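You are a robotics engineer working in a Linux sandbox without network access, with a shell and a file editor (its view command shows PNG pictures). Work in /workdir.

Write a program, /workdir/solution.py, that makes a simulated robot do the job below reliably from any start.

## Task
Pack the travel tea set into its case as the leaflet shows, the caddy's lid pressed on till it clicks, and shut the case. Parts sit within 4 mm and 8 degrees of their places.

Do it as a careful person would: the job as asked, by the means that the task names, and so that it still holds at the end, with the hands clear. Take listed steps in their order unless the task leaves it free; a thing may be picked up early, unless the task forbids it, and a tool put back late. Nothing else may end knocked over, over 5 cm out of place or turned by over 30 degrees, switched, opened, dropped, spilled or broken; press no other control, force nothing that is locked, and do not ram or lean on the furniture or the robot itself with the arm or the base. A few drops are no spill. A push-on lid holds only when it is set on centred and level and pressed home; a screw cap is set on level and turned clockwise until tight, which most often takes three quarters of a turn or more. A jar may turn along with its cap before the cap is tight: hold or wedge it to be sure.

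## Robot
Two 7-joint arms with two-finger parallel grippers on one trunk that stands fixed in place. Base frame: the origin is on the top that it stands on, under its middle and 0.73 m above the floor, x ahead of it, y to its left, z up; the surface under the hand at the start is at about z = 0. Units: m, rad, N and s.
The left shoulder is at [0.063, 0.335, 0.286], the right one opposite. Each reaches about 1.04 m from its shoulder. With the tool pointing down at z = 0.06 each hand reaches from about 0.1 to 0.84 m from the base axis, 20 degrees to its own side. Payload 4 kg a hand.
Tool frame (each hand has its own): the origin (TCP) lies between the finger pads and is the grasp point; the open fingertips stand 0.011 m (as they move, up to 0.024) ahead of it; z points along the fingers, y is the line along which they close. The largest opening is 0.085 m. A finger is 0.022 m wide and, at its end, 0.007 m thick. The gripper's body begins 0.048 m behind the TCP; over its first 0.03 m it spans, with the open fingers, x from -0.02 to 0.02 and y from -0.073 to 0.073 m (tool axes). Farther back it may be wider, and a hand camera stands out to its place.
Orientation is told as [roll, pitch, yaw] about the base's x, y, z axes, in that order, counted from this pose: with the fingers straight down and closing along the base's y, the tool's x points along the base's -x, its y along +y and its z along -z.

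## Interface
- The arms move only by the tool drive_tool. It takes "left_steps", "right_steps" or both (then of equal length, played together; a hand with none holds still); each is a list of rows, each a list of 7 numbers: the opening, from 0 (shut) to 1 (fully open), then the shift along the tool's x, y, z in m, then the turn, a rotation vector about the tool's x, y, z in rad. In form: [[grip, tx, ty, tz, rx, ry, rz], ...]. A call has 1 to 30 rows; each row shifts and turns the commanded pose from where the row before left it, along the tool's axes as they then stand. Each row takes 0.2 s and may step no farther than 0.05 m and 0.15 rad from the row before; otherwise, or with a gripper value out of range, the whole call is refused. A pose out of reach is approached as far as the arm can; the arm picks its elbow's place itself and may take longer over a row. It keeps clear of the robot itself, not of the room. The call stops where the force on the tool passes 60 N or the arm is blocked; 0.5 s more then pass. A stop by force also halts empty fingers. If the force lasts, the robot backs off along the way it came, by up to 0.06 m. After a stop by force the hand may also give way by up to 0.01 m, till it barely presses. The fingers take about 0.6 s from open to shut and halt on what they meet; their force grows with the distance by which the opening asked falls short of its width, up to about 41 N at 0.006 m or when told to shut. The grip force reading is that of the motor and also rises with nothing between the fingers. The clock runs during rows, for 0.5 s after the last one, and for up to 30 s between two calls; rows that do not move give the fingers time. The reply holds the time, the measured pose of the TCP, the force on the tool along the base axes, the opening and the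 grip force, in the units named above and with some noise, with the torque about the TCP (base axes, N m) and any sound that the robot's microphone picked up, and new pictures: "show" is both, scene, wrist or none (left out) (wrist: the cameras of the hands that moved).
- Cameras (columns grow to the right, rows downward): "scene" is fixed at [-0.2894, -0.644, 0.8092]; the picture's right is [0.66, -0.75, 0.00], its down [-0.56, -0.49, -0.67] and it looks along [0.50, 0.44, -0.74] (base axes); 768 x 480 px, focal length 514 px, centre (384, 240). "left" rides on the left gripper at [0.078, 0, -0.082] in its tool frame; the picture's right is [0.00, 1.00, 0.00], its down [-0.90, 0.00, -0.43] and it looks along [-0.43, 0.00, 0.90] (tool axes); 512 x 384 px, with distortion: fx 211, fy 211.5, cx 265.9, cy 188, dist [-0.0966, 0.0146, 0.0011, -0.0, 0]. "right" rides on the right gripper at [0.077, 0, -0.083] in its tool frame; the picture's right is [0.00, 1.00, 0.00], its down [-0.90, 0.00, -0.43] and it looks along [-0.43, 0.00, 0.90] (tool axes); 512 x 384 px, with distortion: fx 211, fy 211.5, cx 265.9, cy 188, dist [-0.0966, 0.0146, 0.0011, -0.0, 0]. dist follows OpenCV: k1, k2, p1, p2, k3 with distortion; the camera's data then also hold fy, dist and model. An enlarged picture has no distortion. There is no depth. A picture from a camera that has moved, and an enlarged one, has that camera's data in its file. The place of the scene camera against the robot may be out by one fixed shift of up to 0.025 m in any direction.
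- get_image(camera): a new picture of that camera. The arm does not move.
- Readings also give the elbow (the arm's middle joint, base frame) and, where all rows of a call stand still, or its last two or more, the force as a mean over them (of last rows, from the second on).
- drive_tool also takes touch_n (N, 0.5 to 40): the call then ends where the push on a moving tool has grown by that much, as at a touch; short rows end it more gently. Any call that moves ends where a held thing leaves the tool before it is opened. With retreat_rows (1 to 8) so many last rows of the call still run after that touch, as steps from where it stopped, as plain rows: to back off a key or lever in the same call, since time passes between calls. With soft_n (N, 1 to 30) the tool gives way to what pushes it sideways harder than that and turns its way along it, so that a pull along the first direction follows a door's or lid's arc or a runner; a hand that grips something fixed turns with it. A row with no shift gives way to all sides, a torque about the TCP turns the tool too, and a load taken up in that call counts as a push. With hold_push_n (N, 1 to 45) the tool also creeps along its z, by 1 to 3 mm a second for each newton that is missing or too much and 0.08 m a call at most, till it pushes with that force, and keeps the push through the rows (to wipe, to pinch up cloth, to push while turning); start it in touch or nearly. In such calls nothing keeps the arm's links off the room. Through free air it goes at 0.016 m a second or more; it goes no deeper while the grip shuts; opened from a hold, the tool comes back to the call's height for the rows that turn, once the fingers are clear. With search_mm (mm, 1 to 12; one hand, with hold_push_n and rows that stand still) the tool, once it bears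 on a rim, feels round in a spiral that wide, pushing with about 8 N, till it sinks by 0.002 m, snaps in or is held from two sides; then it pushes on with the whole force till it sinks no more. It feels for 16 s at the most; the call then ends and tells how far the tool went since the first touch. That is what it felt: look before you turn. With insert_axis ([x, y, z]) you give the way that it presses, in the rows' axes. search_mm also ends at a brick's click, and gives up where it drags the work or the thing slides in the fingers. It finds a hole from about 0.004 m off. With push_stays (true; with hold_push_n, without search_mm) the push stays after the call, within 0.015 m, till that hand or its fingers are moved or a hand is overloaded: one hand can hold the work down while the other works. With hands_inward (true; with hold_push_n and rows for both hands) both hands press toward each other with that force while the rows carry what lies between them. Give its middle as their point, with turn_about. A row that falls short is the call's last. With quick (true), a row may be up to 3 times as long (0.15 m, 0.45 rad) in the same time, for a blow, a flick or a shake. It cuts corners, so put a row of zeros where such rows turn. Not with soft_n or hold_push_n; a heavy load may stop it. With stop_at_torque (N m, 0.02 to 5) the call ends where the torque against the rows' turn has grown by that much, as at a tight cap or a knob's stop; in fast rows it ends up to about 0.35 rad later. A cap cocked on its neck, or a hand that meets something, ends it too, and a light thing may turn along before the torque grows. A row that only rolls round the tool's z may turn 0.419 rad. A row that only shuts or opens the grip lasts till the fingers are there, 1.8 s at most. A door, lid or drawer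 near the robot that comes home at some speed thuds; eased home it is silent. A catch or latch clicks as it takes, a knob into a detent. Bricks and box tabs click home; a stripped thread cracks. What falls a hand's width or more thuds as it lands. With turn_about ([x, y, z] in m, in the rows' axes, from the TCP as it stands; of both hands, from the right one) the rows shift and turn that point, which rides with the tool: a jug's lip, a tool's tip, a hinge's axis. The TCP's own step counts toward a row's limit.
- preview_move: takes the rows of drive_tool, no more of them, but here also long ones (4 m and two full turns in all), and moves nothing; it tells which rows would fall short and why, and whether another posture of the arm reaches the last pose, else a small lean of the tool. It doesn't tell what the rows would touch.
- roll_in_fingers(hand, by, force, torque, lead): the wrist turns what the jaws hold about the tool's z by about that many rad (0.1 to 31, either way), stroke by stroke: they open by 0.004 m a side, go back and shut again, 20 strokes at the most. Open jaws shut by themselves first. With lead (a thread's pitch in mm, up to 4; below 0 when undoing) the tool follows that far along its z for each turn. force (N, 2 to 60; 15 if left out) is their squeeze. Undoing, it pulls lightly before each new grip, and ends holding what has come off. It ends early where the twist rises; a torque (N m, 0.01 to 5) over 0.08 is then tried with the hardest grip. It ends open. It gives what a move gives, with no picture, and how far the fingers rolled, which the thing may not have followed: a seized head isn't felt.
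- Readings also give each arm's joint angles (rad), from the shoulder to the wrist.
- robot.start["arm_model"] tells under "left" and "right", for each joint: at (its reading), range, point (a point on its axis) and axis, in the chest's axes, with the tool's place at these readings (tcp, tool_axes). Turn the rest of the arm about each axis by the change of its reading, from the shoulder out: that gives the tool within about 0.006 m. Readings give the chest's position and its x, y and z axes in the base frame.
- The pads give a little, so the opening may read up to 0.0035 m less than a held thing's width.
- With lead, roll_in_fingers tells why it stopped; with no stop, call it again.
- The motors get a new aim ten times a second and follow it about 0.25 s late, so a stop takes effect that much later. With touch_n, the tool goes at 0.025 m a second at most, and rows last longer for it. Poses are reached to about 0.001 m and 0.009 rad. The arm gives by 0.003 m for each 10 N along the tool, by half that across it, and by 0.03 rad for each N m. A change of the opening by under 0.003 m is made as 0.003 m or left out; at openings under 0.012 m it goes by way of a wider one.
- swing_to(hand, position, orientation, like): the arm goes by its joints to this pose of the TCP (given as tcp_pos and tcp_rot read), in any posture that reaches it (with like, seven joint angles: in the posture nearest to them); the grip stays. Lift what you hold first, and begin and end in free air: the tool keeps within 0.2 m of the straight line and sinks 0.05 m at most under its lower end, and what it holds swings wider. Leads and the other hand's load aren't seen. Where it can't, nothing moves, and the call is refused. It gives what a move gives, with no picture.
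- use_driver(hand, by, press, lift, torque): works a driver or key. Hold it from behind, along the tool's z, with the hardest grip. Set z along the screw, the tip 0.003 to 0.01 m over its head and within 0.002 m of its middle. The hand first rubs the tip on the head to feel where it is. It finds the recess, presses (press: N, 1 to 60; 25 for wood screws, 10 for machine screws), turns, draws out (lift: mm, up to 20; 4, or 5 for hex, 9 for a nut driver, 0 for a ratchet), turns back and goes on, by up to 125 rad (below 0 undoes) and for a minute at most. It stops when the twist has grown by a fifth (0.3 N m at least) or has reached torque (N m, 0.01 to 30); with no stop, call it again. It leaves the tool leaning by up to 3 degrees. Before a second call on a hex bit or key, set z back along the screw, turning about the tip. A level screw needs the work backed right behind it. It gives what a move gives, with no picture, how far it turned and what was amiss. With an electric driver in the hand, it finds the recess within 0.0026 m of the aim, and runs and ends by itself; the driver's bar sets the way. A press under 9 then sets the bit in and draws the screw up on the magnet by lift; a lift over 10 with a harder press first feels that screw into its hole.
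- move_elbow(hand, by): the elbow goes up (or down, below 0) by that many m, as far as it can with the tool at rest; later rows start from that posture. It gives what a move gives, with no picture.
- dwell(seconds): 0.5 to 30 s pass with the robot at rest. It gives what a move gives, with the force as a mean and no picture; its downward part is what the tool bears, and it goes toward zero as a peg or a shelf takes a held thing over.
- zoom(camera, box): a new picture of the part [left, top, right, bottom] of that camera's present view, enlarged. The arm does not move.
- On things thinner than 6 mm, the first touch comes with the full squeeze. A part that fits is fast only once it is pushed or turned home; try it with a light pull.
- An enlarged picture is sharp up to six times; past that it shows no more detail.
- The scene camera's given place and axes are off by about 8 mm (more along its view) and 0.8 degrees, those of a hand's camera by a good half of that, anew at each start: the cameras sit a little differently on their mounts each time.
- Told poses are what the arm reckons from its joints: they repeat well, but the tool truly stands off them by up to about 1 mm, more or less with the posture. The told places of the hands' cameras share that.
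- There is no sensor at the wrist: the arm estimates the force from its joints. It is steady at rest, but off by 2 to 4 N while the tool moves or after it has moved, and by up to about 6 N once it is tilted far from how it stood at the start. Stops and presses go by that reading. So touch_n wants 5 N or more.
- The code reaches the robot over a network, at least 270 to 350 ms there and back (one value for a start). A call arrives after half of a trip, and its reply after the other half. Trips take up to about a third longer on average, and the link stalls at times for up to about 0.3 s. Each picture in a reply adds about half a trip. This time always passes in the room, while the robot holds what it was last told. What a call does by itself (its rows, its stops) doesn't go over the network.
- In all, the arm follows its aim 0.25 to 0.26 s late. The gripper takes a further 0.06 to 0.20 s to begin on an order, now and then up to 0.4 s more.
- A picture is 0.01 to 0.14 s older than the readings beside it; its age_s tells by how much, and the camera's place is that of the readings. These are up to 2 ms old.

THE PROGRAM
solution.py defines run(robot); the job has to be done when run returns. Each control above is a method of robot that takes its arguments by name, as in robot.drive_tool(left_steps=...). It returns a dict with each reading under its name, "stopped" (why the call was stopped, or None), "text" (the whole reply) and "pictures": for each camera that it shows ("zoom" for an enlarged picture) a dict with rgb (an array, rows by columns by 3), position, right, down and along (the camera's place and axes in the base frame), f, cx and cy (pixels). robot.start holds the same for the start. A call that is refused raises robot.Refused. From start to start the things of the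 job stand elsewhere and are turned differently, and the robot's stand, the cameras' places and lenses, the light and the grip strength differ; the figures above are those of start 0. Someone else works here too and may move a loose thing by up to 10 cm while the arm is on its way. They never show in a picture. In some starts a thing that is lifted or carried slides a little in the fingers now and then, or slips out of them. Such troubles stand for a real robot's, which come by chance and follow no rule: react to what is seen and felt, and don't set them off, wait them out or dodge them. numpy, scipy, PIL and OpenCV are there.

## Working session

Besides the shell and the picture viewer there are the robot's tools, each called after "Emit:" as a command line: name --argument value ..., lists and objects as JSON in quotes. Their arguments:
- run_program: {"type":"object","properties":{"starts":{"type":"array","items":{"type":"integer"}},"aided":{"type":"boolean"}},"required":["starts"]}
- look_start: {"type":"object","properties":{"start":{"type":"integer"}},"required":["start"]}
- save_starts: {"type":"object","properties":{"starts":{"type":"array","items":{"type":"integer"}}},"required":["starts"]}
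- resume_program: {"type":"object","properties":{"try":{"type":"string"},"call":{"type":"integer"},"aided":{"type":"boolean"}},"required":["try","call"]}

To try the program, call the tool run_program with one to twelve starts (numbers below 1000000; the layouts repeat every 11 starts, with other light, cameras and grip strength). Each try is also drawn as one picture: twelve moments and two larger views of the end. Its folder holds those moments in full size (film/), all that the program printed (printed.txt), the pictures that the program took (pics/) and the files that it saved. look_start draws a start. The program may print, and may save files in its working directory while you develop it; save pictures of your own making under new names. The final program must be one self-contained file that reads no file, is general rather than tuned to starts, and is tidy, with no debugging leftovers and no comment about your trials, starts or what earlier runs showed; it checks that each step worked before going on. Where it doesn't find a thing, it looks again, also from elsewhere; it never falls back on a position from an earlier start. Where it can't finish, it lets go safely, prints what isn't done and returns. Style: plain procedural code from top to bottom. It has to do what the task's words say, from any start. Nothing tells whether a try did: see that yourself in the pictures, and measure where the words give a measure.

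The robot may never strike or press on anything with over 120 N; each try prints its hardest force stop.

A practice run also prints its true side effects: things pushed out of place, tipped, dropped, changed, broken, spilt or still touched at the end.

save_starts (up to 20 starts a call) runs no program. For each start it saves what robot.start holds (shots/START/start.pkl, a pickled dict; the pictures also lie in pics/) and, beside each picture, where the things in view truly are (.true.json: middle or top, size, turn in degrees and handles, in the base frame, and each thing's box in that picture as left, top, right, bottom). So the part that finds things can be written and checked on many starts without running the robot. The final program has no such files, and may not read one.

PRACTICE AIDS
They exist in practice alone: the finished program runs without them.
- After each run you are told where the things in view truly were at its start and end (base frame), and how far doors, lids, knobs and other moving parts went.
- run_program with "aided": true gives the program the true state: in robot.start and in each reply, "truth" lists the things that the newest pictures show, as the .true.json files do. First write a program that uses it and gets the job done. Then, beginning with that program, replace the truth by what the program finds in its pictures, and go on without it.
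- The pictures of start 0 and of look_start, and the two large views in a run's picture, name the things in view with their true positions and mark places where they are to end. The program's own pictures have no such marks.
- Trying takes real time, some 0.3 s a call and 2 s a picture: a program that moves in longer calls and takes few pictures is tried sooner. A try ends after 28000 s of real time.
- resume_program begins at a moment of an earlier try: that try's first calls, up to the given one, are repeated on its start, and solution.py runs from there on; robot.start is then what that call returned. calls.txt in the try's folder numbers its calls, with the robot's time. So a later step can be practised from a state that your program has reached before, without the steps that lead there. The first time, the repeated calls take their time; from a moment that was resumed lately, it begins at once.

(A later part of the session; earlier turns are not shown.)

```bash
cd /workdir/dev; cat src/30_plan.py src/40_shapes.py
```

```text
# ---------------------------------------------------------------- planning

def strain(gaps, slack, least):
    """The cost of standing this near to things and to the joints' limits; endless if too near."""
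    cost = (np.maximum(22 - gaps, 0) / 10) ** 2 + 8 * np.maximum(0.5 - slack, 0) ** 2 + 40 * np.maximum(0.1 - slack, 0)
    return np.where((gaps >= least) & (slack > 0), cost, np.inf)


def passable(hand, path, balls, solids, least):
    gaps, slack = room(hand, path, balls, solids)
    jumps = np.abs(np.diff(posture(hand, path)[0], axis=0)).max(axis=1)
    return (gaps >= least) & (slack > min(slack[0], slack[-1], 0) - 0.05) & np.r_[True, jumps < 0.5]


def lattice(hand, A, B, twist):
    """Poses on an arc round the shoulder from A to B, with copies moved sideways and upward."""
    centre = shoulder(hand) * [1, 1, 0]
    a, b = [complex(*(origin(T) - centre)[:2]) for T in (A, B)]
    count = int(max(apart(A, B)[0] / 28, abs(twist) / 0.16, apart(A, B)[1] / 0.16)) + 3
    share = np.linspace(0, 1, count)
    headings = np.angle([a, b])
    spot = np.interp(share, [0, 1], np.abs([a, b])) * np.exp(1j * np.interp(share, [0, 1], headings))
    arc = about(Z, twist * share) @ about(turn_of(about(Z, -twist) @ B @ inv(A)), share) @ A
    arc[:, :3, 3] = centre + np.c_[spot.real, spot.imag, np.interp(share, [0, 1], [A[2, 3], B[2, 3]])]
    way = (b - a) * 1j if abs(b - a) > 30 else a
    sideways, up = every(np.arange(-6, 7) * 30., np.arange(12) * 28.)
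    moves = pose(np.outer(sideways, unit(np.array([way.real, way.imag, 0]))) + np.outer(up, Z))
    return (moves @ arc[:, None]).reshape(count, 13, 12, 4, 4)


def cheapest_way(nodes, joints, cost, first, last):
    """The cheapest chain of neighbouring lattice nodes from the first to the last, or None."""
    number = np.arange(cost.size).reshape(cost.shape)
    starts, ends = [], []
    for step in zip(*every((0, 1), (-1, 0, 1), (-1, 0, 1))):
        source = tuple(slice(max(-s, 0), n - max(s, 0)) for s, n in zip(step, cost.shape))
        target = tuple(slice(max(s, 0), n - max(-s, 0)) for s, n in zip(step, cost.shape))
        starts.append(number[source].ravel())
        ends.append(number[target].ravel())
    i, j, cost = np.concatenate(starts), np.concatenate(ends), cost.ravel()
    open_ = np.isfinite(cost[i] + cost[j]) & (np.abs(joints[i] - joints[j]).max(axis=1) < 0.8)
    i, j = i[open_], j[open_]
    weight = (norm(origin(nodes[i]) - origin(nodes[j]), axis=1) + 5) * (cost[i] + cost[j])
    total, before = dijkstra(csr_matrix((weight, (i, j)), (cost.size,) * 2), indices=first, return_predecessors=True)
    if not np.isfinite(total[last]):
        return None
    chain = [last]
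    while chain[-1] != first:
        chain.append(before[chain[-1]])
    return chain[::-1]


def direct_route(hand, A, B, balls, solids):
    """A free path from A to B that keeps low and away from things, or None."""
    ends, cramp = np.min(room(hand, np.array([A, B]), balls, solids), axis=1)
    line = between([A, B])
    if apart(A, B)[0] < 200 and passable(hand, line, balls, solids, min(ends - 1, 15)).all():
        return line
    change = posture(hand, B)[0] - posture(hand, A)[0]
    expected = -SIDE[hand] * (change[0] + change[6] + 0.4 * change[4])
    twists = yaw_of(B @ inv(A)) + 2 * np.pi * np.arange(-1, 2)
    for twist in sorted(twists[np.abs(twists - expected) < 4], key=lambda t: abs(t - expected)):
        grid = lattice(hand, A, B, twist)
        nodes = grid.reshape(-1, 4, 4)
        joints = posture(hand, nodes)[0]
        gaps, slack = room(hand, nodes, balls, solids)
        cost = 1 + strain(gaps, slack - min(cramp - 0.03, 0), 4) + nodes[:, 2, 3] / 150
        first, last = np.ravel_multi_index(([0, len(grid) - 1], [6, 6], [0, 0]), grid.shape[:3])
        cost[[first, last]] = 1
        for _ in range(8):
            chain = cheapest_way(nodes, joints, cost.reshape(grid.shape[:3]), first, last)
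            if chain is None:
                break
            path = between(nodes[chain])
            free = passable(hand, path, balls, solids, min(ends - 1, 4))
            if free.all():
                return path
            nearest = np.argmin(norm(origin(nodes[chain]) - origin(path[np.argmin(free)]), axis=1))
            cost[chain[int(np.clip(nearest, 1, len(chain) - 2))]] = np.inf
    return None


def route(hand, A, B, balls, solids):
    """A free path from A to B, if need be by way of a pose in free air, or None."""
    path = direct_route(hand, A, B, balls, solids)
    headings = [np.angle(complex(*(spot - shoulder(hand))[:2])) for spot in (origin(A + B) / 2, origin(A), origin(B))]
    for stop in [high_pose(hand, heading) for heading in headings] + [backed_off(A), backed_off(B)]:
        if path is None and room(hand, stop, balls, solids)[0] > 10:
            legs = [direct_route(hand, A, stop, balls, solids), direct_route(hand, stop, B, balls, solids)]
            path = np.concatenate(legs) if all(leg is not None for leg in legs) else None
    return path


def by_edge(part):
    return part.get('by edge', part['kind'] == 'pot lid' and upset_of(part['pose']) > 1.6)


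def width_of(part):
    return (EDGE_GRIP if by_edge(part) else KINDS[part['kind']])['width']


def lean_cost(tools):
    lean = upset_of(tools @ FINGERS_DOWN)
    return np.where(lean < 1.3, 2.5 * lean ** 2 + 0.75 * lean, np.inf)


def resting(kind, turns):
    """The poses at which a part that is turned so touches the level z = 0."""
    return shift(Z, -placed(turns, look_of(kind)[0][::3, 0])[..., 2].min(-1, initial=0)) @ turns


@lru_cache
def holds(kind, edge_grip):
    """Tool poses in a part's frame, one column for each side of the part; the cost of each; and the cost
    of setting the part down with it, as nearly upright as the table allows."""
    shape = EDGE_GRIP if edge_grip else KINDS[kind]
    sides = np.radians([0, 180] if kind == 'scoop' else np.arange(0, 360, 15))
    rank, lean, side = every(range(len(shape['holds'])), np.radians(np.arange(-176, 177, 8)), sides)
    height, bite, along, roll = np.array(shape['holds'], float)[rank].T
    touch = np.c_[-5 * np.clip(1.15 * np.sin(2 * lean), -1, 1), 0 * lean, fingertip(shape['width']) - bite]
    tools = (pose(np.c_[along, 0 * along, height]) @ about(X, roll) @ about(Z, side) @ about(Y, lean)
             @ FINGERS_DOWN @ pose(-touch))
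    cost = 0.1 * np.abs(along) + 20 * np.abs(roll) + 1.2 * (rank > 0) + 3 * np.abs(np.sin(side)) * (shape['same'] == 1)
    cost[(height < shape['holds'][0][0] / 2) & (np.abs(lean) < 1.2)] = np.inf
    own = [block(pose(), *sizes) for sizes in shape['blocks']]
    for opening, solids in ((shape['width'] + WIDE, own), (shape['width'], own[1:])):
        balls = gripper_balls(opening)
        cost[clearance(placed(tools, balls[:, :3]), balls[:, 3], solids) < 1.5] = np.inf
    balls, set_down_cost = gripper_balls(shape['width'] + LOOSE), np.inf
    for tilt, sign in product(np.radians(shape['rests']), (1, -1)):
        there = resting(kind, about(Y, sign * tilt) @ about(Z, -side)) @ tools
        free = (placed(there, balls[:, :3])[..., 2] - balls[:, 3] > np.where(balls[:, 3] > 10, 8, 0)).all(-1)
        set_down_cost = np.minimum(set_down_cost, np.where(free, 10 * tilt + lean_cost(there), np.inf))
    return tools.reshape(-1, len(sides), 4, 4), cost.reshape(-1, len(sides)), set_down_cost.reshape(-1, len(sides))


def backed_off(T, length=70.):
    return T @ shift(Z, -length)


def lifted(T):
    """Where a part that is gripped at T is taken first: up, and back from under any overhang."""
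    return pose(-70 * T[..., :3, 2] * [1, 1, 0] + 35 * Z) @ T


def pick_cost(hand, part, tools):
    """The cost of reaching each tool pose with open fingers, gripping the part and lifting it."""
    wide, shut = gripper_balls(width_of(part) + WIDE), gripper_balls(width_of(part))
    others, cost = solids_for(hand, part), 0
    for T, balls, least in ((tools, wide, 2.5), (tools, shut, 2.5), (backed_off(tools, 35), wide, 2.5),
                            (backed_off(tools), wide, 6), (lifted(tools), shut, 6)):
        cost = cost + strain(*room(hand, T, balls, others), least) / 3
    return cost


def seat_cost(hand, part, tools, depth):
    """The cost of lowering the part by depth to each tool pose, and how far above it to let go."""
    loose, solids = gripper_balls(width_of(part) + LOOSE), solids_for(hand, part)
    tips, drop = loose[loose[:, 2] > loose[0, 2] - 16], np.full(tools.shape[:-2], 11.)
    for height in np.arange(10., -1, -1):
        free = clearance(placed(shift(Z, height) @ tools, tips[:, :3]), tips[:, 3], solids, 2.) >= 1.3
        drop = np.where(free & (drop == height + 1), height, drop)
    end, cost = shift(Z, drop) @ tools, np.where(drop < min(11, depth - 2), 0.5 * drop, np.inf)
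    for T, least in ((end, 1.3), (shift(Z, depth / 2 + 8) @ tools, 2), (shift(Z, depth + 16) @ tools, 5),
                     (backed_off(end, 30), 2), (backed_off(end), 5)):
        cost = cost + strain(*room(hand, T, loose, solids), least) / 3
    return cost, drop


def same_turns(kind):
    count = KINDS[kind]['same'] or 24
    return about(Z, 2 * np.pi * np.arange(count) / count)


def where_finite(cost, measure, tools):
    """The measure of the tool poses whose cost is finite, else endless."""
    values, open_ = np.full(cost.shape, np.inf), np.isfinite(cost)
    if open_.any():
        values[open_] = measure(tools[open_])
    return values


def best_holds(part, seat, depth):
    """(cost, hand, hold) for each way to take the part that also lets it reach the seat, or with no
    seat lets it be set down well, best first."""
    tools, own_cost, set_down_cost = holds(part['kind'], by_edge(part))
    sides, found = tools.shape[1], []
    own_cost = own_cost + lean_cost(part['pose'] @ tools) + (set_down_cost if seat is None else lean_cost(tools))
    for hand in SIDE:
        total = own_cost + where_finite(own_cost, lambda T: pick_cost(hand, part, T), part['pose'] @ tools)
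        if seat is not None:
            useful = np.broadcast_to(total.min(1, keepdims=True), total.shape)
            there = where_finite(useful, lambda T: seat_cost(hand, part, T, depth)[0], seat @ tools)
            spins = [posture(hand, T @ tools)[0][..., 6] for T in (part['pose'], seat)]
            total = total + np.min([np.roll(there, k, 1) + 0.2 * np.abs(np.roll(spins[1], k, 1) - spins[0])
                                    for k in range(0, sides, sides // len(same_turns(part['kind'])))], axis=0)
        total += 0.7 * (hand != state['hand'])
        found += [(total[index], hand, tools[index]) for index in zip(*np.nonzero(np.isfinite(total)))]
    return sorted(found, key=lambda way: way[0])


def tab_pinch(case, angle, lean, skew, camera_side):
    """The tool pinching the lid's tab by its side edges; it leans to the front and is skewed sideways."""
    spot = origin(lid_frame(pose(), angle) @ pose((0, -91, 38)))
    return (case @ pose(spot) @ about(X, lean) @ about(Y, skew) @ about(Z, camera_side * np.pi / 2) @ FINGERS_DOWN
            @ pose((3.5 * camera_side, 0, 7.5 - fingertip(32))))


def lid_swings():
    """(cost, hand, tool poses, last lid angle) for each way to lead the lid down by its tab, best first."""
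    case, found = state['case'], []
    angles = np.linspace(state['lid'], np.radians(3), 22)
    leans = np.radians(np.arange(-60, 76, 5))
    pinched, wide = gripper_balls(32), gripper_balls(44)
    for hand, skew, camera_side in product(SIDE, np.radians([0, 5, -5, 10, -10]), (1, -1)):
        solids = solids_for(hand, 'lid')
        tools = np.array([tab_pinch(case, angle, leans, skew, camera_side) for angle in angles])
        cost = strain(*room(hand, tools, wide, solids), 5)
        for k, angle in enumerate(angles):
            shell = [block(lid_frame(case, angle), 130, 77, 30, LID_TOP + 2)]
            cost[k, np.minimum(*[room(hand, tools[k], b, shell)[0] for b in (pinched, wide)]) < 1.2] = np.inf
        cost[0] += strain(*room(hand, backed_off(tools[0]), wide, solids + lid_solids(case)), 6)
        joints = posture(hand, tools)[0]
        change = leans[:, None] - leans
        totals, came_from = [cost[0]], []
        for k in range(1, len(angles)):
            pivot = np.abs(change + angles[k] - angles[k - 1]) * (12 if angles[k] > 1.3 else 2)
            smooth = (np.abs(change) < 0.2) & (np.abs(joints[k][:, None] - joints[k - 1]).max(-1) < 0.8)
            step = np.where(smooth, totals[-1] + pivot, np.inf)
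            if not np.isfinite(step.min(1) + cost[k]).any():
                break
            totals.append(step.min(1) + cost[k])
            came_from.append(step.argmin(1))
        chain = [int(np.argmin(totals[-1]))]
        for sources in came_from[::-1]:
            chain.insert(0, sources[chain[0]])
        last = angles[len(chain) - 1]
        if last < 0.8:
            found.append((totals[-1].min() + 300 * last + 60 * abs(skew), hand, tools[np.arange(len(chain)), chain], last))
    return sorted(found, key=lambda way: way[0])


# ---------------------------------------------------------------- how the things look

# A cue is the way in which the colour changes (red, green, blue) on going outward over an edge.
ANY, LIGHTER, DARKER = (0, 0, 0), (0.4, 0.4, 0.2), (-0.2, -0.4, -0.4)
LESS_RED, LESS_YELLOW, LESS_BLUE, DULLER = (-1, 1, 0), (-0.3, -0.3, 0.6), (0.5, 0.3, -0.8), (-0.5, -0.5, 0.2)

# Colours as ranges of log(red / green) and log(green / blue), counted from those of the grey table.
COLOURS = {
    'grey': ((-0.07, 0.07), (-0.12, 0.12)), 'glass': ((-0.07, 0.16), (-0.08, 0.32)),
    'red': ((0.17, 0.7), (0, 0.27)), 'brown': ((0.14, 0.55), (0.05, 0.5)), 'green': ((-1.2, -0.12), (0, 0.6)),
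    'gold': ((0.1, 0.45), (0.68, 1.6)), 'yellow': ((0.1, 0.3), (0.52, 0.85)), 'blue': ((-0.4, -0.07), (-0.8, -0.17)),
    'wood': ((0.15, 0.32), (0.27, 0.58)),
}

# Where in the case the rim of an empty pocket looks like a part's outline.
LOOKALIKES = [('pot', (*POCKETS[0][:2], 0)), ('scoop', (*SLOT[:2], 11))] + [('pot lid', (x, y, 17)) for x, y, _ in POCKETS[2:]]

# An edge shows as an outline (one of its faces is turned to the camera), as a crease (both are), or
# inside a vessel, through its mouth.
OUTLINE, CREASE, INSIDE = 1, 2, 3


def edge(points, along, outward, face, other_face, cue, shows):
    """Samples of an edge, each with seven rows of three numbers."""
    return np.stack(np.broadcast_arrays(points, along, outward, face, other_face, cue, [shows] * 3), 1).astype(float)


def moved(T, edges):
    edges = edges.copy()
    edges[:, :5] = turned(T, edges[:, :5])
    edges[:, 0] += origin(T)
    return edges


def circle(count=48, phase=0.):
    angles = 2 * np.pi * (np.arange(count) + phase) / count
    return np.c_[np.cos(angles), np.sin(angles), 0 * angles]


def ring(radius, height, cue, wall=Z, shows=CREASE, count=48):
    """A circular edge between a level face and a wall that faces this way at the ring's +x side."""
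    out = circle(count)
    return edge(radius * out + height * Z, np.cross(Z, out), out, Z, wall[0] * out + wall[2] * Z, cue, shows)


def underside(radius, height, count=48):
    """A circular edge of a face that is turned down."""
    return moved(about(X, np.pi), ring(radius, -height, ANY, count=count))


def outline(profile, cue, count=48):
    """The silhouette of a body of revolution, from its (radius, height) corners, foot first."""
    profile, out = np.array(profile, float), circle(count)
    slopes = unit(np.vstack([(1, 0), np.diff(profile, axis=0), (-1, 0)]))
    edges = []
    for k, (radius, height) in enumerate(profile):
        faces = [dz * out - dr * Z for dr, dz in slopes[k:k + 2]]
        edges.append(edge(radius * out + height * Z, np.cross(Z, out), out, *faces, cue, OUTLINE))
    for a, b, (dr, dz) in zip(profile, profile[1:], slopes[1:]):
        faces = [dz * circle(count, phase) - dr * Z for phase in (-0.5, 0.5)]
        pieces = int(norm(b - a) / 3 + 0.5)
        for radius, height in a + np.outer((np.arange(pieces) + 0.5) / max(pieces, 1), b - a):
            edges.append(edge(radius * out + height * Z, dr * out + dz * Z, out, *faces, cue, OUTLINE))
    return np.vstack(edges)


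def tube(line, cue):
    """The silhouette of a bent tube through (x, z, radius) points."""
    edges = []
    for (x0, z0, r0), (x1, z1, r1) in zip(line, line[1:]):
        piece = outline([(r0, 0), (r1, np.hypot(x1 - x0, z1 - z0))], cue, 24)[48:]
        edges.append(moved(pose((x0, 0, z0), Y * np.arctan2(x1 - x0, z1 - z0)), piece))
    return np.vstack(edges)


def line(a, b, outward, cue, faces=(Z, Z), shows=CREASE, step=4.):
    a, b = np.array(a, float), np.array(b, float)
    count = int(norm(b - a) / step) + 1
    points = a + np.outer((np.arange(count) + 0.5) / count, b - a)
    return edge(points, unit(b - a), outward, *faces, cue, shows)


def polygon(corners, height, cue, step=4.):
    """The edges of a flat figure whose corners run counterclockwise."""
    corners = np.c_[corners, np.full(len(corners), height)]
    return np.vstack([line(a, b, unit(np.cross(b - a, Z)), cue, step=step)
                      for a, b in zip(corners, np.roll(corners, -1, 0))])


def rectangle(x, y, length, width):
    return [(x - length, y - width), (x + length, y - width), (x + length, y + width), (x - length, y + width)]


def prism(section, length, cue, step, shows=OUTLINE):
    """The edges of a bar along x, from the counterclockwise (y, z) corners of its section."""
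    corners = np.c_[np.zeros(len(section)), section]
    faces = unit(np.cross(np.roll(corners, -1, 0) - corners, X))
    edges = []
    for a, b, face, before in zip(corners, np.roll(corners, -1, 0), faces, np.roll(faces, 1, 0)):
        edges.append(line(a - length * X, a + length * X, face + before, cue, (face, before), shows, step))
        edges += [line(a + length * end, b + length * end, face + end, cue, (face, end), shows, step / 2)
                  for end in (X, -X)]
    return np.vstack(edges)


def spouted_ring(radius, height, spout):
    """A ring of the pitcher's rim, drawn out to its spout."""
    edges, off = ring(radius, height, ANY, count=96), np.abs(np.arange(96) - 48)
    edges[:, 0] += spout * np.maximum(1 - off / 9, 0)[:, None] ** 1.5 * circle(96)
    edges[:, 1] = unit(np.roll(edges[:, 0], -1, 0) - np.roll(edges[:, 0], 1, 0))
    return edges[(off % 2 == 1) | (off < 9) & (off > 0)]


def spots(colour, radius, height, face=Z, count=12):
    """Colour marks in a circle, on a surface that faces this way at the circle's +x side."""
    return [(colour, radius * out + height * Z, face[0] * out + face[2] * Z) for out in circle(count)]


def case_look():
    """The rims of the foam's pockets and the case's walls, with marks on the foam and in the open lid."""
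    edges = [moved(pose((x, y, 0)), ring(radius, FOAM_TOP, LIGHTER)) for x, y, radius in POCKETS]
    edges = [edges[0][3:-2], *edges[1:], polygon(rectangle(*SLOT), FOAM_TOP, LIGHTER, 3)]
    for out, reach, span in ((X, 125, 62 * Y), (-X, 125, 62 * Y), (-Y, 72, 115 * X), (Y, 72, 115 * X)):
        lines = [(0.2, FOAM_TOP, DULLER, (Z, -out), CREASE), (0, 30, LESS_YELLOW, (Z, -out), OUTLINE)]
        if out[1] < 1:
            lines += [(4.5, 30, LESS_BLUE, (Z, out), OUTLINE), (4.7, 0, LESS_BLUE, (-Z, out), OUTLINE)]
        for farther, height, *rest in lines:
            middle = (reach + farther) * out + height * Z
            edges.append(line(middle - span, middle + span, out, *rest, 5))
    marks = [('yellow', (x, y, FOAM_TOP), Z) for x, y in ((-52, -60), (-52, -35), (-112, -8), (-30, -8), (18, -18),
                                                          (18, -62), (62, -12), (110, -12), (70, -64))]
    in_lid = np.transpose(every((-90, 0, 90), (-50, 0), [60]))
    marks += [('blue', point, Z) for point in placed(lid_frame(pose(), LID_OPEN), in_lid)]
    return np.vstack(edges), marks, []


def leaflet_look():
    """The leaflet's lower edge and the three pictures of the shut case above it."""
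    face = about(X, np.pi / 2 - LEAFLET_LEAN)
    figures = [rectangle(121.5, 51, 51.5, 32), [(-93, 29), (-1, 11), (12, 50), (12, 73), (-78, 91), (-93, 53)],
               [(-197, 37), (-134, 26), (-125, 54), (-125, 66), (-188, 78), (-197, 53)]]
    edges = [polygon(figure, 0, LIGHTER, 8) for figure in figures] + [line(-200 * X, 200 * X, -Y, DARKER, step=12)]
    marks = [('blue', (x, y, 0)) for x in (-175, -145, -65, -20, 90, 150) for y in (48, 62)]
    marks += [('grey', (x, y, 0)) for x in (-108, 28, 56, 188) for y in (25, 50, 75)]
    return moved(face, np.vstack(edges)), [(colour, face[:3, :3] @ point, Z) for colour, point in marks], []


@lru_cache
def look_of(kind):
    """A thing's edges, points on it with their colours, and discs (radius, height) that hide its own edges, mouth first."""
    discs = []
    if kind == 'pot':
        handle = [(x, z, 3.6) for x, z in ((28, 38.5), (38, 39), (43.2, 34.3), (43.2, 18.7), (37.6, 12.6))]
        edges = [outline([(20, 0), (26.8, 8.2), (28.9, 16), (29, 28.5), (26, 40.6), (22, 47)], ANY),
                 ring(18.4, 47, LIGHTER), ring(22, 47, ANY, X + Z), underside(20, 0), tube(handle, ANY),
                 tube([(-29.6, 26.2, 6.3), (-35.8, 31, 5.3), (-43.1, 44.7, 3.4)], ANY),
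                 moved(pose((-43.1, 0, 44.7), -0.5 * Y), ring(3.4, 0, ANY, count=12))]
        marks = spots('red', 23, 44, X + 2 * Z) + spots('red', 28, 24, X) + spots('red', 15, 0, -Z)
        discs = [(28, 30), (25, 40), (21, 46.5), (28, 16)]
    elif kind == 'infuser':
        edges = [ring(21, 32, ANY), ring(16.25, 32, ANY), ring(14, 1.9, ANY, shows=INSIDE, count=32),
                 outline([(15, 0), (17.85, 4.3), (17.85, 30)], ANY), underside(21, 30.4), underside(15, 0, 32)]
        marks = spots('grey', 18.5, 32) + spots('grey', 8, 32, Z, 4) + spots('grey', 17, 14, X) + spots('grey', 9, 0, -Z)
        discs = [(16, 32), (20.5, 30.5), (17.5, 4.5), (17.5, 17)]
    elif kind == 'pot lid':
        edges = [outline([(21.4, 7), (21.45, 9.5)], ANY), outline([(14.5, 0), (15.6, 1.2), (15.6, 6.5)], ANY, 32),
                 outline([(4.5, 15), (6.9, 17.3), (6.9, 22.2), (4, 24.5)], ANY, 16),
                 underside(14.5, 0, 32), underside(15.6, 6.9, 32)]
        marks = spots('red', 16, 11, X + 3 * Z) + spots('red', 7, 14, X + Z, 4) + spots('red', 11, 0, -Z)
        discs = [(21, 8), (15.2, 1.3)]
    elif kind == 'pitcher':
        body = outline([(22, 0), (25, 3), (25, 52)], ANY)
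        edges = [spouted_ring(25.4, 62, 4.6), spouted_ring(22.9, 62, 4.2), body[body[:, 0, 2] < 52], underside(22, 0)]
        marks = spots('glass', 14, 45) + spots('glass', 20, 25, X) + spots('glass', 14, 10, -Z)
    elif kind == 'caddy':
        neck = outline([(19.05, 44), (19.05, 56)], ANY)
        edges = [outline([(21, 0), (21.95, 1.5), (21.95, 44)], ANY), ring(21.95, 44, ANY, X), neck[neck[:, 0, 2] > 47],
                 ring(17.45, 56, LIGHTER), ring(19.05, 56, ANY), underside(21, 0)]
        marks = spots('green', 15, 50) + spots('green', 20, 10, X) + spots('green', 20, 35, X) + spots('green', 15, 0, -Z)
        discs = [(19, 55.9), (19, 50)]
    elif kind == 'caddy lid':
        edges = [outline([(22, 0), (22, 14.2), (20.8, 16)], ANY), ring(21.5, 14.8, ANY, X),
                 underside(22, 0), underside(19.7, 0)]
        marks = spots('gold', 17, 16) + spots('gold', 8, 16, Z, 4) + spots('gold', 21, 8, X) + spots('gold', 14, 0, -Z)
    elif kind == 'cup':
        edges = [outline([(16.5, 4.7), (25, 32)], ANY), outline([(15, 0), (15, 4)], ANY, 32), ring(23.8, 32, DARKER, count=64),
                 ring(15.55, 9.3, ANY, shows=INSIDE, count=24), underside(15, 0, 32)]
        marks = spots('grey', 19, 32) + spots('grey', 8, 32, Z, 4) + spots('red', 20, 17, X - 0.3 * Z, 20) + spots('red', 10, 0, -Z)
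        discs = [(22, 31.9), (16.3, 4.7), (20, 17)]
    elif kind == 'scoop':
        half = [(7, 0), (12.9, 6.5), (12.9, 15), (10.1, 15), (10.1, 7.2), (5.4, 3.3)]
        section = half + [(-y, z) for y, z in half[::-1]]
        edges = [prism(section, 45.8, ANY, 5), prism(section, 45.8, ANY, 12, CREASE)]
        marks = [('brown', (x, y, 11), 0 * Z) for x in np.arange(-40, 41, 16) for y in (-8, 8)]
    elif kind == 'floors':
        edges, marks = [moved(pose((x, y, 0)), ring(radius - 0.3, 8.3, ANY)) for x, y, radius in POCKETS], []
    elif kind == 'lid':
        corners = circle(12, 0.5)[:, :2]
        shell = prism(6 * corners + np.sign(corners) * [71.1, 124.1], 26, ANY, 10)
        edges = [moved(pose(56 * Z, np.pi / 2 * Y), shell), prism(rectangle(-85, 38, 8.5, 2), 15.7, LESS_RED, 6)]
        marks = [('blue', (x, y, LID_TOP), Z) for x in (-100, 0, 100) for y in (-50, 50)]
    else:
        return case_look() if kind == 'case' else leaflet_look()
    return np.vstack(edges), marks, discs
```

```bash
cd /workdir/dev; cat src/50_vision.py src/55_detect.py
```

```text
# ---------------------------------------------------------------- measuring in pictures

def camera(picture):
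    """The camera's pose for this picture, with the measured error of its mount taken out."""
    return picture['eye'] @ state['lens'][picture['hand']]


def pixels(picture, points):
    """Where points, given in the camera's frame, lie in the picture."""
    return points[..., :2] / np.maximum(points[..., 2:], 1) * picture['f'] + picture['centre']


def in_picture(picture, spots, margin=3):
    return ((spots > margin) & (spots < np.array(picture['rgb'].shape[1::-1]) - 1 - margin)).all(-1)


def finger_solids(T, opening):
    """The gripper as blocks that hide things from its own camera."""
    tip, half = fingertip(opening), opening / 2
    solids = [block(T, 20, 75, -110, -50)]
    for side in (1, -1):
        solids += [block(T @ shift(Y, side * (half + middle)), length, width, tip - back, tip - front)
                   for middle, length, width, back, front in
                   ((4, 11.5, 3.8, 40, -0.5), (11, 8, 5, 40, 5), (20, 14, 12, 45, 30), (20, 20, 22, 75, 40))]
    return solids


def in_sight(eye, points, solids):
    """Whether the straight ways from the points to the eye are free."""
    ways = eye - points
    steps = np.r_[2, np.arange(4, 60, 3), np.arange(60, norm(ways, axis=-1).max(initial=0) - 30, 7)]
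    return clearance(points[:, None] + unit(ways)[:, None] * steps[:, None], 0., solids, 1.) > 0.2


def facing(kind, T):
    """The numbers of the edge samples that a thing shows to a camera in whose frame it stands at T;
    of those that the camera sees in one place, only one."""
    edges, _, discs = look_of(kind)
    sight, shows = origin(inv(T)) - edges[:, 0], edges[:, 6, 0]
    shown = (dot(edges[:, 3], sight) > 0) * 1 + (dot(edges[:, 4], sight) > 0) == shows
    for radius, height in discs[::-1]:
        share = (height - edges[:, 0, 2]) / sight[:, 2]
        under = (share > 0) & (norm((edges[:, 0] + share[:, None] * sight)[:, :2], axis=1) < radius)
        shown = np.where(shows == INSIDE, under, shown & ~under)
    for number in state['packed'] if kind == 'case' else ():
        shown &= gap(edges[:, 0], part_solids(STEPS[number][0], pose(STEPS[number][1]))[0]) > 2
    numbers = np.flatnonzero(shown)
    points = placed(T, edges[numbers, 0])
    cells = np.round((points[:, 0] + 1j * points[:, 1]) / points[:, 2] * T[2, 3] / 1.5)
    return numbers[np.sort(np.unique(cells, return_index=True)[1])]


def edge_peaks(picture, edges, width):
    """The best places for each edge (camera frame) within width of it: offsets in mm, and strengths."""
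    points = edges[:, 0]
    across = unit(np.cross(edges[:, 1], points))
    across *= np.where(dot(across, edges[:, 2]) < 0, -1, 1)[:, None]
    scale = picture['f'] / points[:, 2] / norm(across[:, :2], axis=1)
    half = int(np.clip(2 * width * np.median(scale), 5, 70)) + 5
    steps = np.arange(-half, half + 1) * 0.5
    spots = np.float32(pixels(picture, points)[:, None] + unit(across[:, :2])[:, None] * steps[:, None])
    aside = unit(across[:, 1::-1] * [1, -1])[:, None] * np.clip(0.6 * np.median(scale), 0.6, 2)
    colours = sum(cv2.remap(picture['rgb'], (spots + k * aside).astype(np.float32), None, cv2.INTER_LINEAR,
                            borderMode=cv2.BORDER_REPLICATE) for k in (-1, 0, 1)) / 3
    level = gaussian_filter1d(colours, 8, axis=1) + 12
    change = 5 * gaussian_filter1d(colours, 1.6, axis=1, order=1) / level
    cues = edges[:, 5, None]
    rise = np.where(cues.any(-1), dot(change, cues), norm(change, axis=-1) * 0.58)
    before, here, after = rise[:, 3:-5], rise[:, 4:-4], rise[:, 5:-3]
    height = np.where((here > before) & (here >= after), here, 0).clip(0)
    fine = 0.25 * (before - after) / np.minimum(before - 2 * here + after, -1e-9)
    best = np.argsort(-height, axis=1)[:, :4]
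    height, offset = (np.take_along_axis(a, best, 1) for a in (height, steps[4:-4] + fine.clip(-0.5, 0.5)))
    strength = height ** 2 / (height ** 2 + 0.05 ** 2)
    if 'new' in picture:
        strength *= cv2.remap(picture['new'], np.take_along_axis(spots, best[..., None] + 4, 1), None, cv2.INTER_NEAREST)
    return across, offset / scale[:, None], strength, 1 / scale


def agreement(offsets, strengths, tolerance):
    """For each edge sample, how well its best peak agrees, and that peak's offset."""
    weights = strengths * np.exp(-0.5 * (offsets / tolerance[:, None]) ** 2)
    best = weights.argmax(-1)[..., None]
    return np.take_along_axis(weights, best, -1)[..., 0], np.take_along_axis(offsets, best, -1)[..., 0]


def shown_edges(kind, picture, T, solids):
    """The edges, in their own frame, that this picture shows of a thing at T in the camera's frame."""
    edges = look_of(kind)[0][facing(kind, T)]
    total = len(edges)
    edges = edges[in_picture(picture, pixels(picture, placed(T, edges[:, 0])))]
    points = placed(camera(picture) @ T, edges[:, 0])
    edges = edges[in_sight(origin(camera(picture)), points, solids + picture['fingers'])]
    return edges, len(edges) / max(total, 1)


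def adjust(kind, pictures, place, spreads, solids, widths, start=0.):
    """Finds the numbers, expected to be 0 give or take their spreads, at which place(numbers, picture)
    puts a thing's edges on those in the pictures. Also returns the share of its edges that agree and
    the share that is in view, both in the last picture."""
    spreads, dice = np.array(spreads, float), np.random.default_rng(0)
    guess = start / spreads
    for width in widths:
        rows = []
        for picture in pictures:
            T = place(guess * spreads, picture)
            edges, shown = shown_edges(kind, picture, T, solids)
            if len(edges) >= 8:
                across, offsets, strengths, pixel = edge_peaks(picture, moved(T, edges), width)
                nudged = np.array([place((guess + 0.01 * e) * spreads, picture) for e in np.eye(len(guess))])
                slopes = 100 * dot(placed(nudged - T, edges[:, 0]), across).T
                rows.append((slopes, offsets, strengths, 0.2 + 0.4 * pixel))
        if len(edges) < 8:
            return guess * spreads, 0., shown
        slopes, offsets, strengths, tolerance = (np.concatenate(column) for column in zip(*rows))
        tries = 48 if width > 1.5 else 1
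        chosen = (strengths * dice.random((tries, *strengths.shape))).argmax(-1)
        weights = np.take_along_axis(strengths, chosen.T, 1).T * (dice.random(chosen.shape) < 12 / len(slopes))
        weights[0], misses = 0, np.take_along_axis(offsets, chosen.T, 1).T
        steps, blur = np.zeros((tries, len(guess))), 0
        for blur in (width / 3, width / 5, width / 8, width / 12, 0, 0):
            weighted = slopes.T * (weights / tolerance ** 2 / 2)[:, None]
            pull = dot(weighted, misses[:, None]) - (guess + steps) * (weights.any(1)[:, None])
            steps = steps + np.linalg.solve(weighted @ slopes + np.eye(len(guess)), pull[..., None])[..., 0]
            weights, misses = agreement(offsets - (steps @ slopes.T)[..., None], strengths, tolerance + blur)
        best = np.argmax(weights.mean(1) - 0.003 * dot(guess + steps, guess + steps))
        guess = guess + steps[best]
    return guess * spreads, weights[best, -len(edges):].mean(), shown


def fit(kind, pictures, T, spreads, solids, widths=(7, 3, 1), pivot=None):
    """Refines a thing's pose; the spreads are for shifts and turns in the pivot's frame."""
    pivot = T if pivot is None else pivot
    rest = inv(pivot) @ T
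    numbers, score, shown = adjust(kind, pictures, lambda n, p: inv(camera(p)) @ pivot @ pose(n[:3], n[3:]) @ rest,
                                   spreads, solids, widths)
    return pivot @ pose(numbers[:3], numbers[3:]) @ rest, score, shown


# ---------------------------------------------------------------- finding things in pictures

def tints(rgb):
    return -np.diff(np.log(cv2.GaussianBlur(rgb, (0, 0), 1.5) + 8), axis=-1)


def colour_maps(picture):
    """For each colour, how well each pixel has it."""
    tint = tints(picture['rgb']) - state['white'][picture['hand']]
    ranges = np.array(list(COLOURS.values()), np.float32)[:, None, None]
    excess = np.maximum(np.maximum(ranges[..., 0] - tint, tint - ranges[..., 1]), 0)
    return np.exp(-dot(excess, excess) / 0.05 ** 2)


def edge_maps(picture):
    """For eight directions, how clearly a sharp edge runs across that direction at or next to each pixel."""
    logs = np.log(cv2.GaussianBlur(picture['rgb'], (0, 0), 0.7) + 12)
    down, right = np.gradient(logs, axis=(0, 1))
    change = np.array([0.58 * norm(right * np.cos(a) + down * np.sin(a), axis=-1) for a in np.arange(8) * np.pi / 8])
    maps = []
    for ridge in np.maximum(change - np.roll(change, 4, 0), 0).astype(np.float32):
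        sharp = np.maximum(ridge - cv2.GaussianBlur(ridge, (0, 0), 4), 0) ** 2
        maps.append(cv2.GaussianBlur(cv2.dilate(sharp / (sharp + 0.018 ** 2), np.ones((3, 3))), (0, 0), 0.7))
    return (np.array(maps) - 0.8 * np.roll(maps, 4, 0)) * picture.get('new', 1)


def without_known(picture, but=None):
    """The picture with a mask that plays down the edges of the case and of the known parts, but for that one."""
    mask = np.ones(picture['rgb'].shape[:2], np.float32)
    things = [(part['kind'], part['pose'], part) for part in state['parts'] if part is not but]
    for kind, T, thing in [('case', state['case'], 'case'), ('floors', state['case'], None)] + things:
        T = inv(camera(picture)) @ T
        edges = moved(T, shown_edges(kind, picture, T, scenery(thing, but))[0])
        ends = pixels(picture, edges[:, None, 0] + edges[:, None, 1] * [[-2.5], [2.5]])
        for (a, b), depth in zip(np.round(ends).astype(int).tolist(), edges[:, 0, 2]):
            cv2.line(mask, a, b, 0.5, int(2 * picture['f'] / depth) + 1)
    return dict(picture, new=mask)


def spot_under(picture, spots, height):
    """Where the rays through these pixels meet a level plane."""
    flat = (spots - picture['centre']) / picture['f']
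    eye = camera(picture)
    rays = turned(eye, np.concatenate([flat, np.ones(flat.shape[:-1] + (1,))], -1))
    return origin(eye) + rays * (height - eye[2, 3]) / np.minimum(rays[..., 2:], -0.1)


def coarsened(picture, grain):
    """The picture shrunk so that a pixel covers about that many mm of the table."""
    size = np.array(picture['rgb'].shape[1::-1])
    depth = placed(inv(camera(picture)), spot_under(picture, size[None] / 2, 30))[0, 2]
    factor = np.clip(np.round(128 * depth / picture['f'] / grain), 16, 128) / 128
    shrunk = {name: cv2.resize(picture[name], None, fx=factor, fy=factor, interpolation=cv2.INTER_AREA)
              for name in ('rgb', 'new') if name in picture}
    return dict(picture, **shrunk, f=picture['f'] * factor, centre=(picture['centre'] + 0.5) * factor - 0.5)


def middle_of(kind):
    return shift(Z, max(sizes[3] for sizes in KINDS[kind]['blocks']) / 2 if kind in KINDS else 0)


def ground(spots):
    """About how high the surface is that things stand on at these spots."""
    if state['case'] is None:
        return np.full(len(spots), BOARD_TOP / 2)
    return np.where(gap(spots * [1, 1, 0] + 4 * Z, case_solids()[0]) < 0, FOAM_TOP - 2, BOARD_TOP / 2)


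@lru_cache
def stances(kind, fallen):
    """The ways in which a thing may stand, as poses of its middle above the ground."""
    if kind not in KINDS:
        return pose(-BOARD_TOP / 2 * Z, np.outer(np.radians(np.arange(0, 360, 3)), Z))
    if kind == 'scoop':
        roll, yaw = np.radians(every([0, 15, -15] + [55, -55, 90, -90] * fallen, np.arange(0, 180, 6)))
        return middle_of(kind) @ about(Z, yaw) @ about(X, roll)
    tilts = [(0, 1), (14, 8), (27, 12)] + [(45, 16), (68, 20), (90, 24), (107, 24), (135, 16), (180, 1)] * fallen
    return middle_of(kind) @ pose(turn=np.vstack([np.radians(tilt) * circle(count) for tilt, count in tilts]))


@lru_cache
def marks_of(kind):
    colours, points, faces = zip(*look_of(kind)[1])
    return np.array([list(COLOURS).index(colour) for colour in colours]), np.array(points, float), unit(np.array(faces))


def shown_marks(kind, T):
    """Colour numbers and places of the marks that a thing shows to a camera in whose frame it stands at T."""
    colours, points, faces = marks_of(kind)
    aslant = dot(faces, unit(origin(inv(T)) - points))
    shown = aslant >= min(0.35, aslant.max())
    return colours[shown], placed(T, points[shown])


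def template(kind, picture, T):
    """Map numbers and pixels of a thing's edges and colour marks, for T in the camera's frame."""
    edges = look_of(kind)[0][facing(kind, T)]
    if kind == 'pot':
        edges = edges[norm(edges[:, 0, :2], axis=1) < 29.2]
    edges = edges[np.linspace(0, len(edges) - 1, 72 if kind in KINDS else 150).astype(int)]
    points = placed(T, edges[:, 0])
    across = np.cross(turned(T, edges[:, 1]), points)
    ways = np.round(np.arctan2(across[:, 1], across[:, 0]) * 8 / np.pi).astype(int) % 8
    colours, marks = shown_marks(kind, T)
    spots = [np.round(pixels(picture, p)).astype(int) for p in (points, marks)]
    return (ways, spots[0]), (8 + colours, spots[1])


def sweep(picture, kinds, spots, grain, fallen=False):
    """(score, kind, pose) for the good matches in the picture near the spots, best first."""
    picture, patch, pad = coarsened(picture, grain), 32, 160
    maps = np.pad(np.concatenate([edge_maps(picture), colour_maps(picture)]), ((0, 0), (pad, pad), (pad, pad)))
    windows = sliding_window_view(maps, (patch, patch), axis=(1, 2))
    to_camera, found = inv(camera(picture)), []

    def matches(channels, places):
        columns, rows = np.clip(places + pad - patch // 2, 0, np.array(windows.shape[2:0:-1]) - 1).T
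        return windows[channels, rows, columns].mean(0)

    centres = np.transpose(every(*[np.arange(patch // 2, n, patch) for n in picture['rgb'].shape[1::-1]]))
    under = spot_under(picture, centres, 30)
    near = norm((under[:, None] - spots)[..., :2], axis=-1).min(1) < 25 + 20 * grain
    for (centre, height), kind in product(zip(centres[near], ground(under[near])), kinds):
        for stance in stances(kind, fallen):
            T, level = stance.copy(), stance[2, 3] + height
            T[:3, 3] = spot_under(picture, centre, level)
            seen = to_camera @ T @ inv(middle_of(kind))
            if not len(facing(kind, seen)):
                continue
            edges, marks = template(kind, picture, seen)
            colour = matches(*marks)
            scores = matches(*edges) * (0.3 + 0.7 * colour) - (0.02 if fallen else 0.1) * tilt_of(T)
            if scores.max() > 0.25:
                row, column = np.unravel_index(scores.argmax(), scores.shape)
                T[:3, 3] = spot_under(picture, centre + [column, row] - patch // 2, level)
                found.append((scores.max(), kind, T @ inv(middle_of(kind))))
            if kind in KINDS and not fallen and tilt_of(T) < 0.1 and (colour.max() < 0.25 or scores.max() < 0.15 and kind != 'scoop'):
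                break
    return sorted(found, key=lambda match: -match[0])


def colour_at(picture, maps, colours, points):
    """How well the picture has these colours at these points of the camera's frame; 0 outside it."""
    spots = pixels(picture, points)
    inside = in_picture(picture, spots)
    columns, rows = np.moveaxis(np.where(inside[..., None], spots, 0).astype(int), -1, 0)
    return maps[colours, rows, columns] * inside


def colour_score(kind, picture, maps, T):
    return colour_at(picture, maps, *shown_marks(kind, inv(camera(picture)) @ T)).mean()


def centre_of(kind, T):
    return origin(T @ middle_of(kind))


def oddness(kind, T, solids):
    """How much a part's pose tells against it: by leaning, by floating free or by sinking into something."""
    points = placed(T, look_of(kind)[0][::3, 0])
    over_table, over_things = points[:, 2].min(), clearance(points, 0., solids)
    sunk, afloat = max(-over_table - 2, -over_things - 3, 0), max(min(over_table - BOARD_TOP, over_things) - 3, 0)
    off_rest = np.abs(upset_of(T) - np.radians(KINDS[kind]['rests'])).min()
    return (0.15 if over_things > 8 else 0.05) * off_rest + 0.015 * upset_of(T) + 0.02 * (sunk + afloat)


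def turn_spout(kind, picture, T, solids, span=180):
    """The part at T, turned about its axis, by that many degrees at most, if its spout clearly fits better so."""
    def evidence(yaw):
        S, score, _ = fit(kind, [picture], T @ about(Z, yaw), (0.5, 0.5, 0.5, 0.01, 0.01, 0.08), solids, (3, 1))
        count = len(shown_edges(kind, picture, inv(camera(picture)) @ S, solids)[0])
        return (score - 0.5) * count + 4.5 * (yaw == 0), S

    if KINDS[kind]['same'] != 1:
        return T
    return max(map(evidence, np.radians(np.arange(-span, span + 1, 9))), key=lambda result: result[0])[1]


def seats_for(kind):
    """The places in the case that are ready for a part of this kind."""
    return [state['case'] @ pose(spot) for number, (its_kind, spot, _, host) in enumerate(STEPS)
            if its_kind == kind and number not in state['packed'] and (host is None or host in state['packed'])]


def recognise(picture, kinds, spot, fallen, known=None):
    """(rating, kind, pose) for each of the kinds that may stand at the spot of a close picture, best first.
    The part that is known to be there, if any, gives one more pose to begin from."""
    picture = without_known(picture, known) if fallen else picture
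    solids, maps, found = scenery(known), colour_maps(picture), []
    matches = [match for match in sweep(picture, kinds, spot[None], 0.7, fallen)
               if norm((centre_of(*match[1:]) - spot)[:2]) < 32]
    spreads = (5, 5, 6 if fallen else 4, 0.12, 0.12, 0.1)

    def rated(kind, T, widths):
        T, score, shown = fit(kind, [picture], T, spreads, solids, widths, pose(centre_of(kind, T)))
        rating = score * min(shown / 0.75, 1) - oddness(kind, T, solids)
        return rating * min(0.3 + 1.4 * colour_score(kind, picture, maps, T), 1), kind, T

    def evidence(result):
        rating, kind, T = result
        return (rating - 0.25) * len(shown_edges(kind, picture, inv(camera(picture)) @ T, solids)[0]) ** 0.8

    for kind in kinds:
        starts = [T for score, its_kind, T in matches if its_kind == kind and score > 0.6 * matches[0][0]]
        starts = starts[:10] + [T for T in starts[10:] if tilt_of(T) < 0.1][:2] + ([known['pose']] if known else [])
        starts += [T for T in seats_for(kind) if fallen and norm((origin(T) - spot)[:2]) < 32]
        if starts:
            rating, _, T = best = max((rated(kind, T, (5, 2, 1)) for T in starts), key=evidence)
            if fallen and kind != 'scoop':
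                flips = T @ middle_of(kind) @ pose(turn=np.pi * np.array([X, Y])) @ inv(middle_of(kind))
                rating, _, T = max([best] + [rated(kind, flip, (5, 2, 1)) for flip in flips], key=evidence)
            T = T @ about(Z, yaw_of(inv(T) @ known['pose'])) if known and KINDS[kind]['same'] == 1 else T
            found.append(rated(kind, turn_spout(kind, picture, T, solids) if rating > 0.2 else T, (3, 1, 1)))
    return sorted(found, key=lambda result: -result[0])
```

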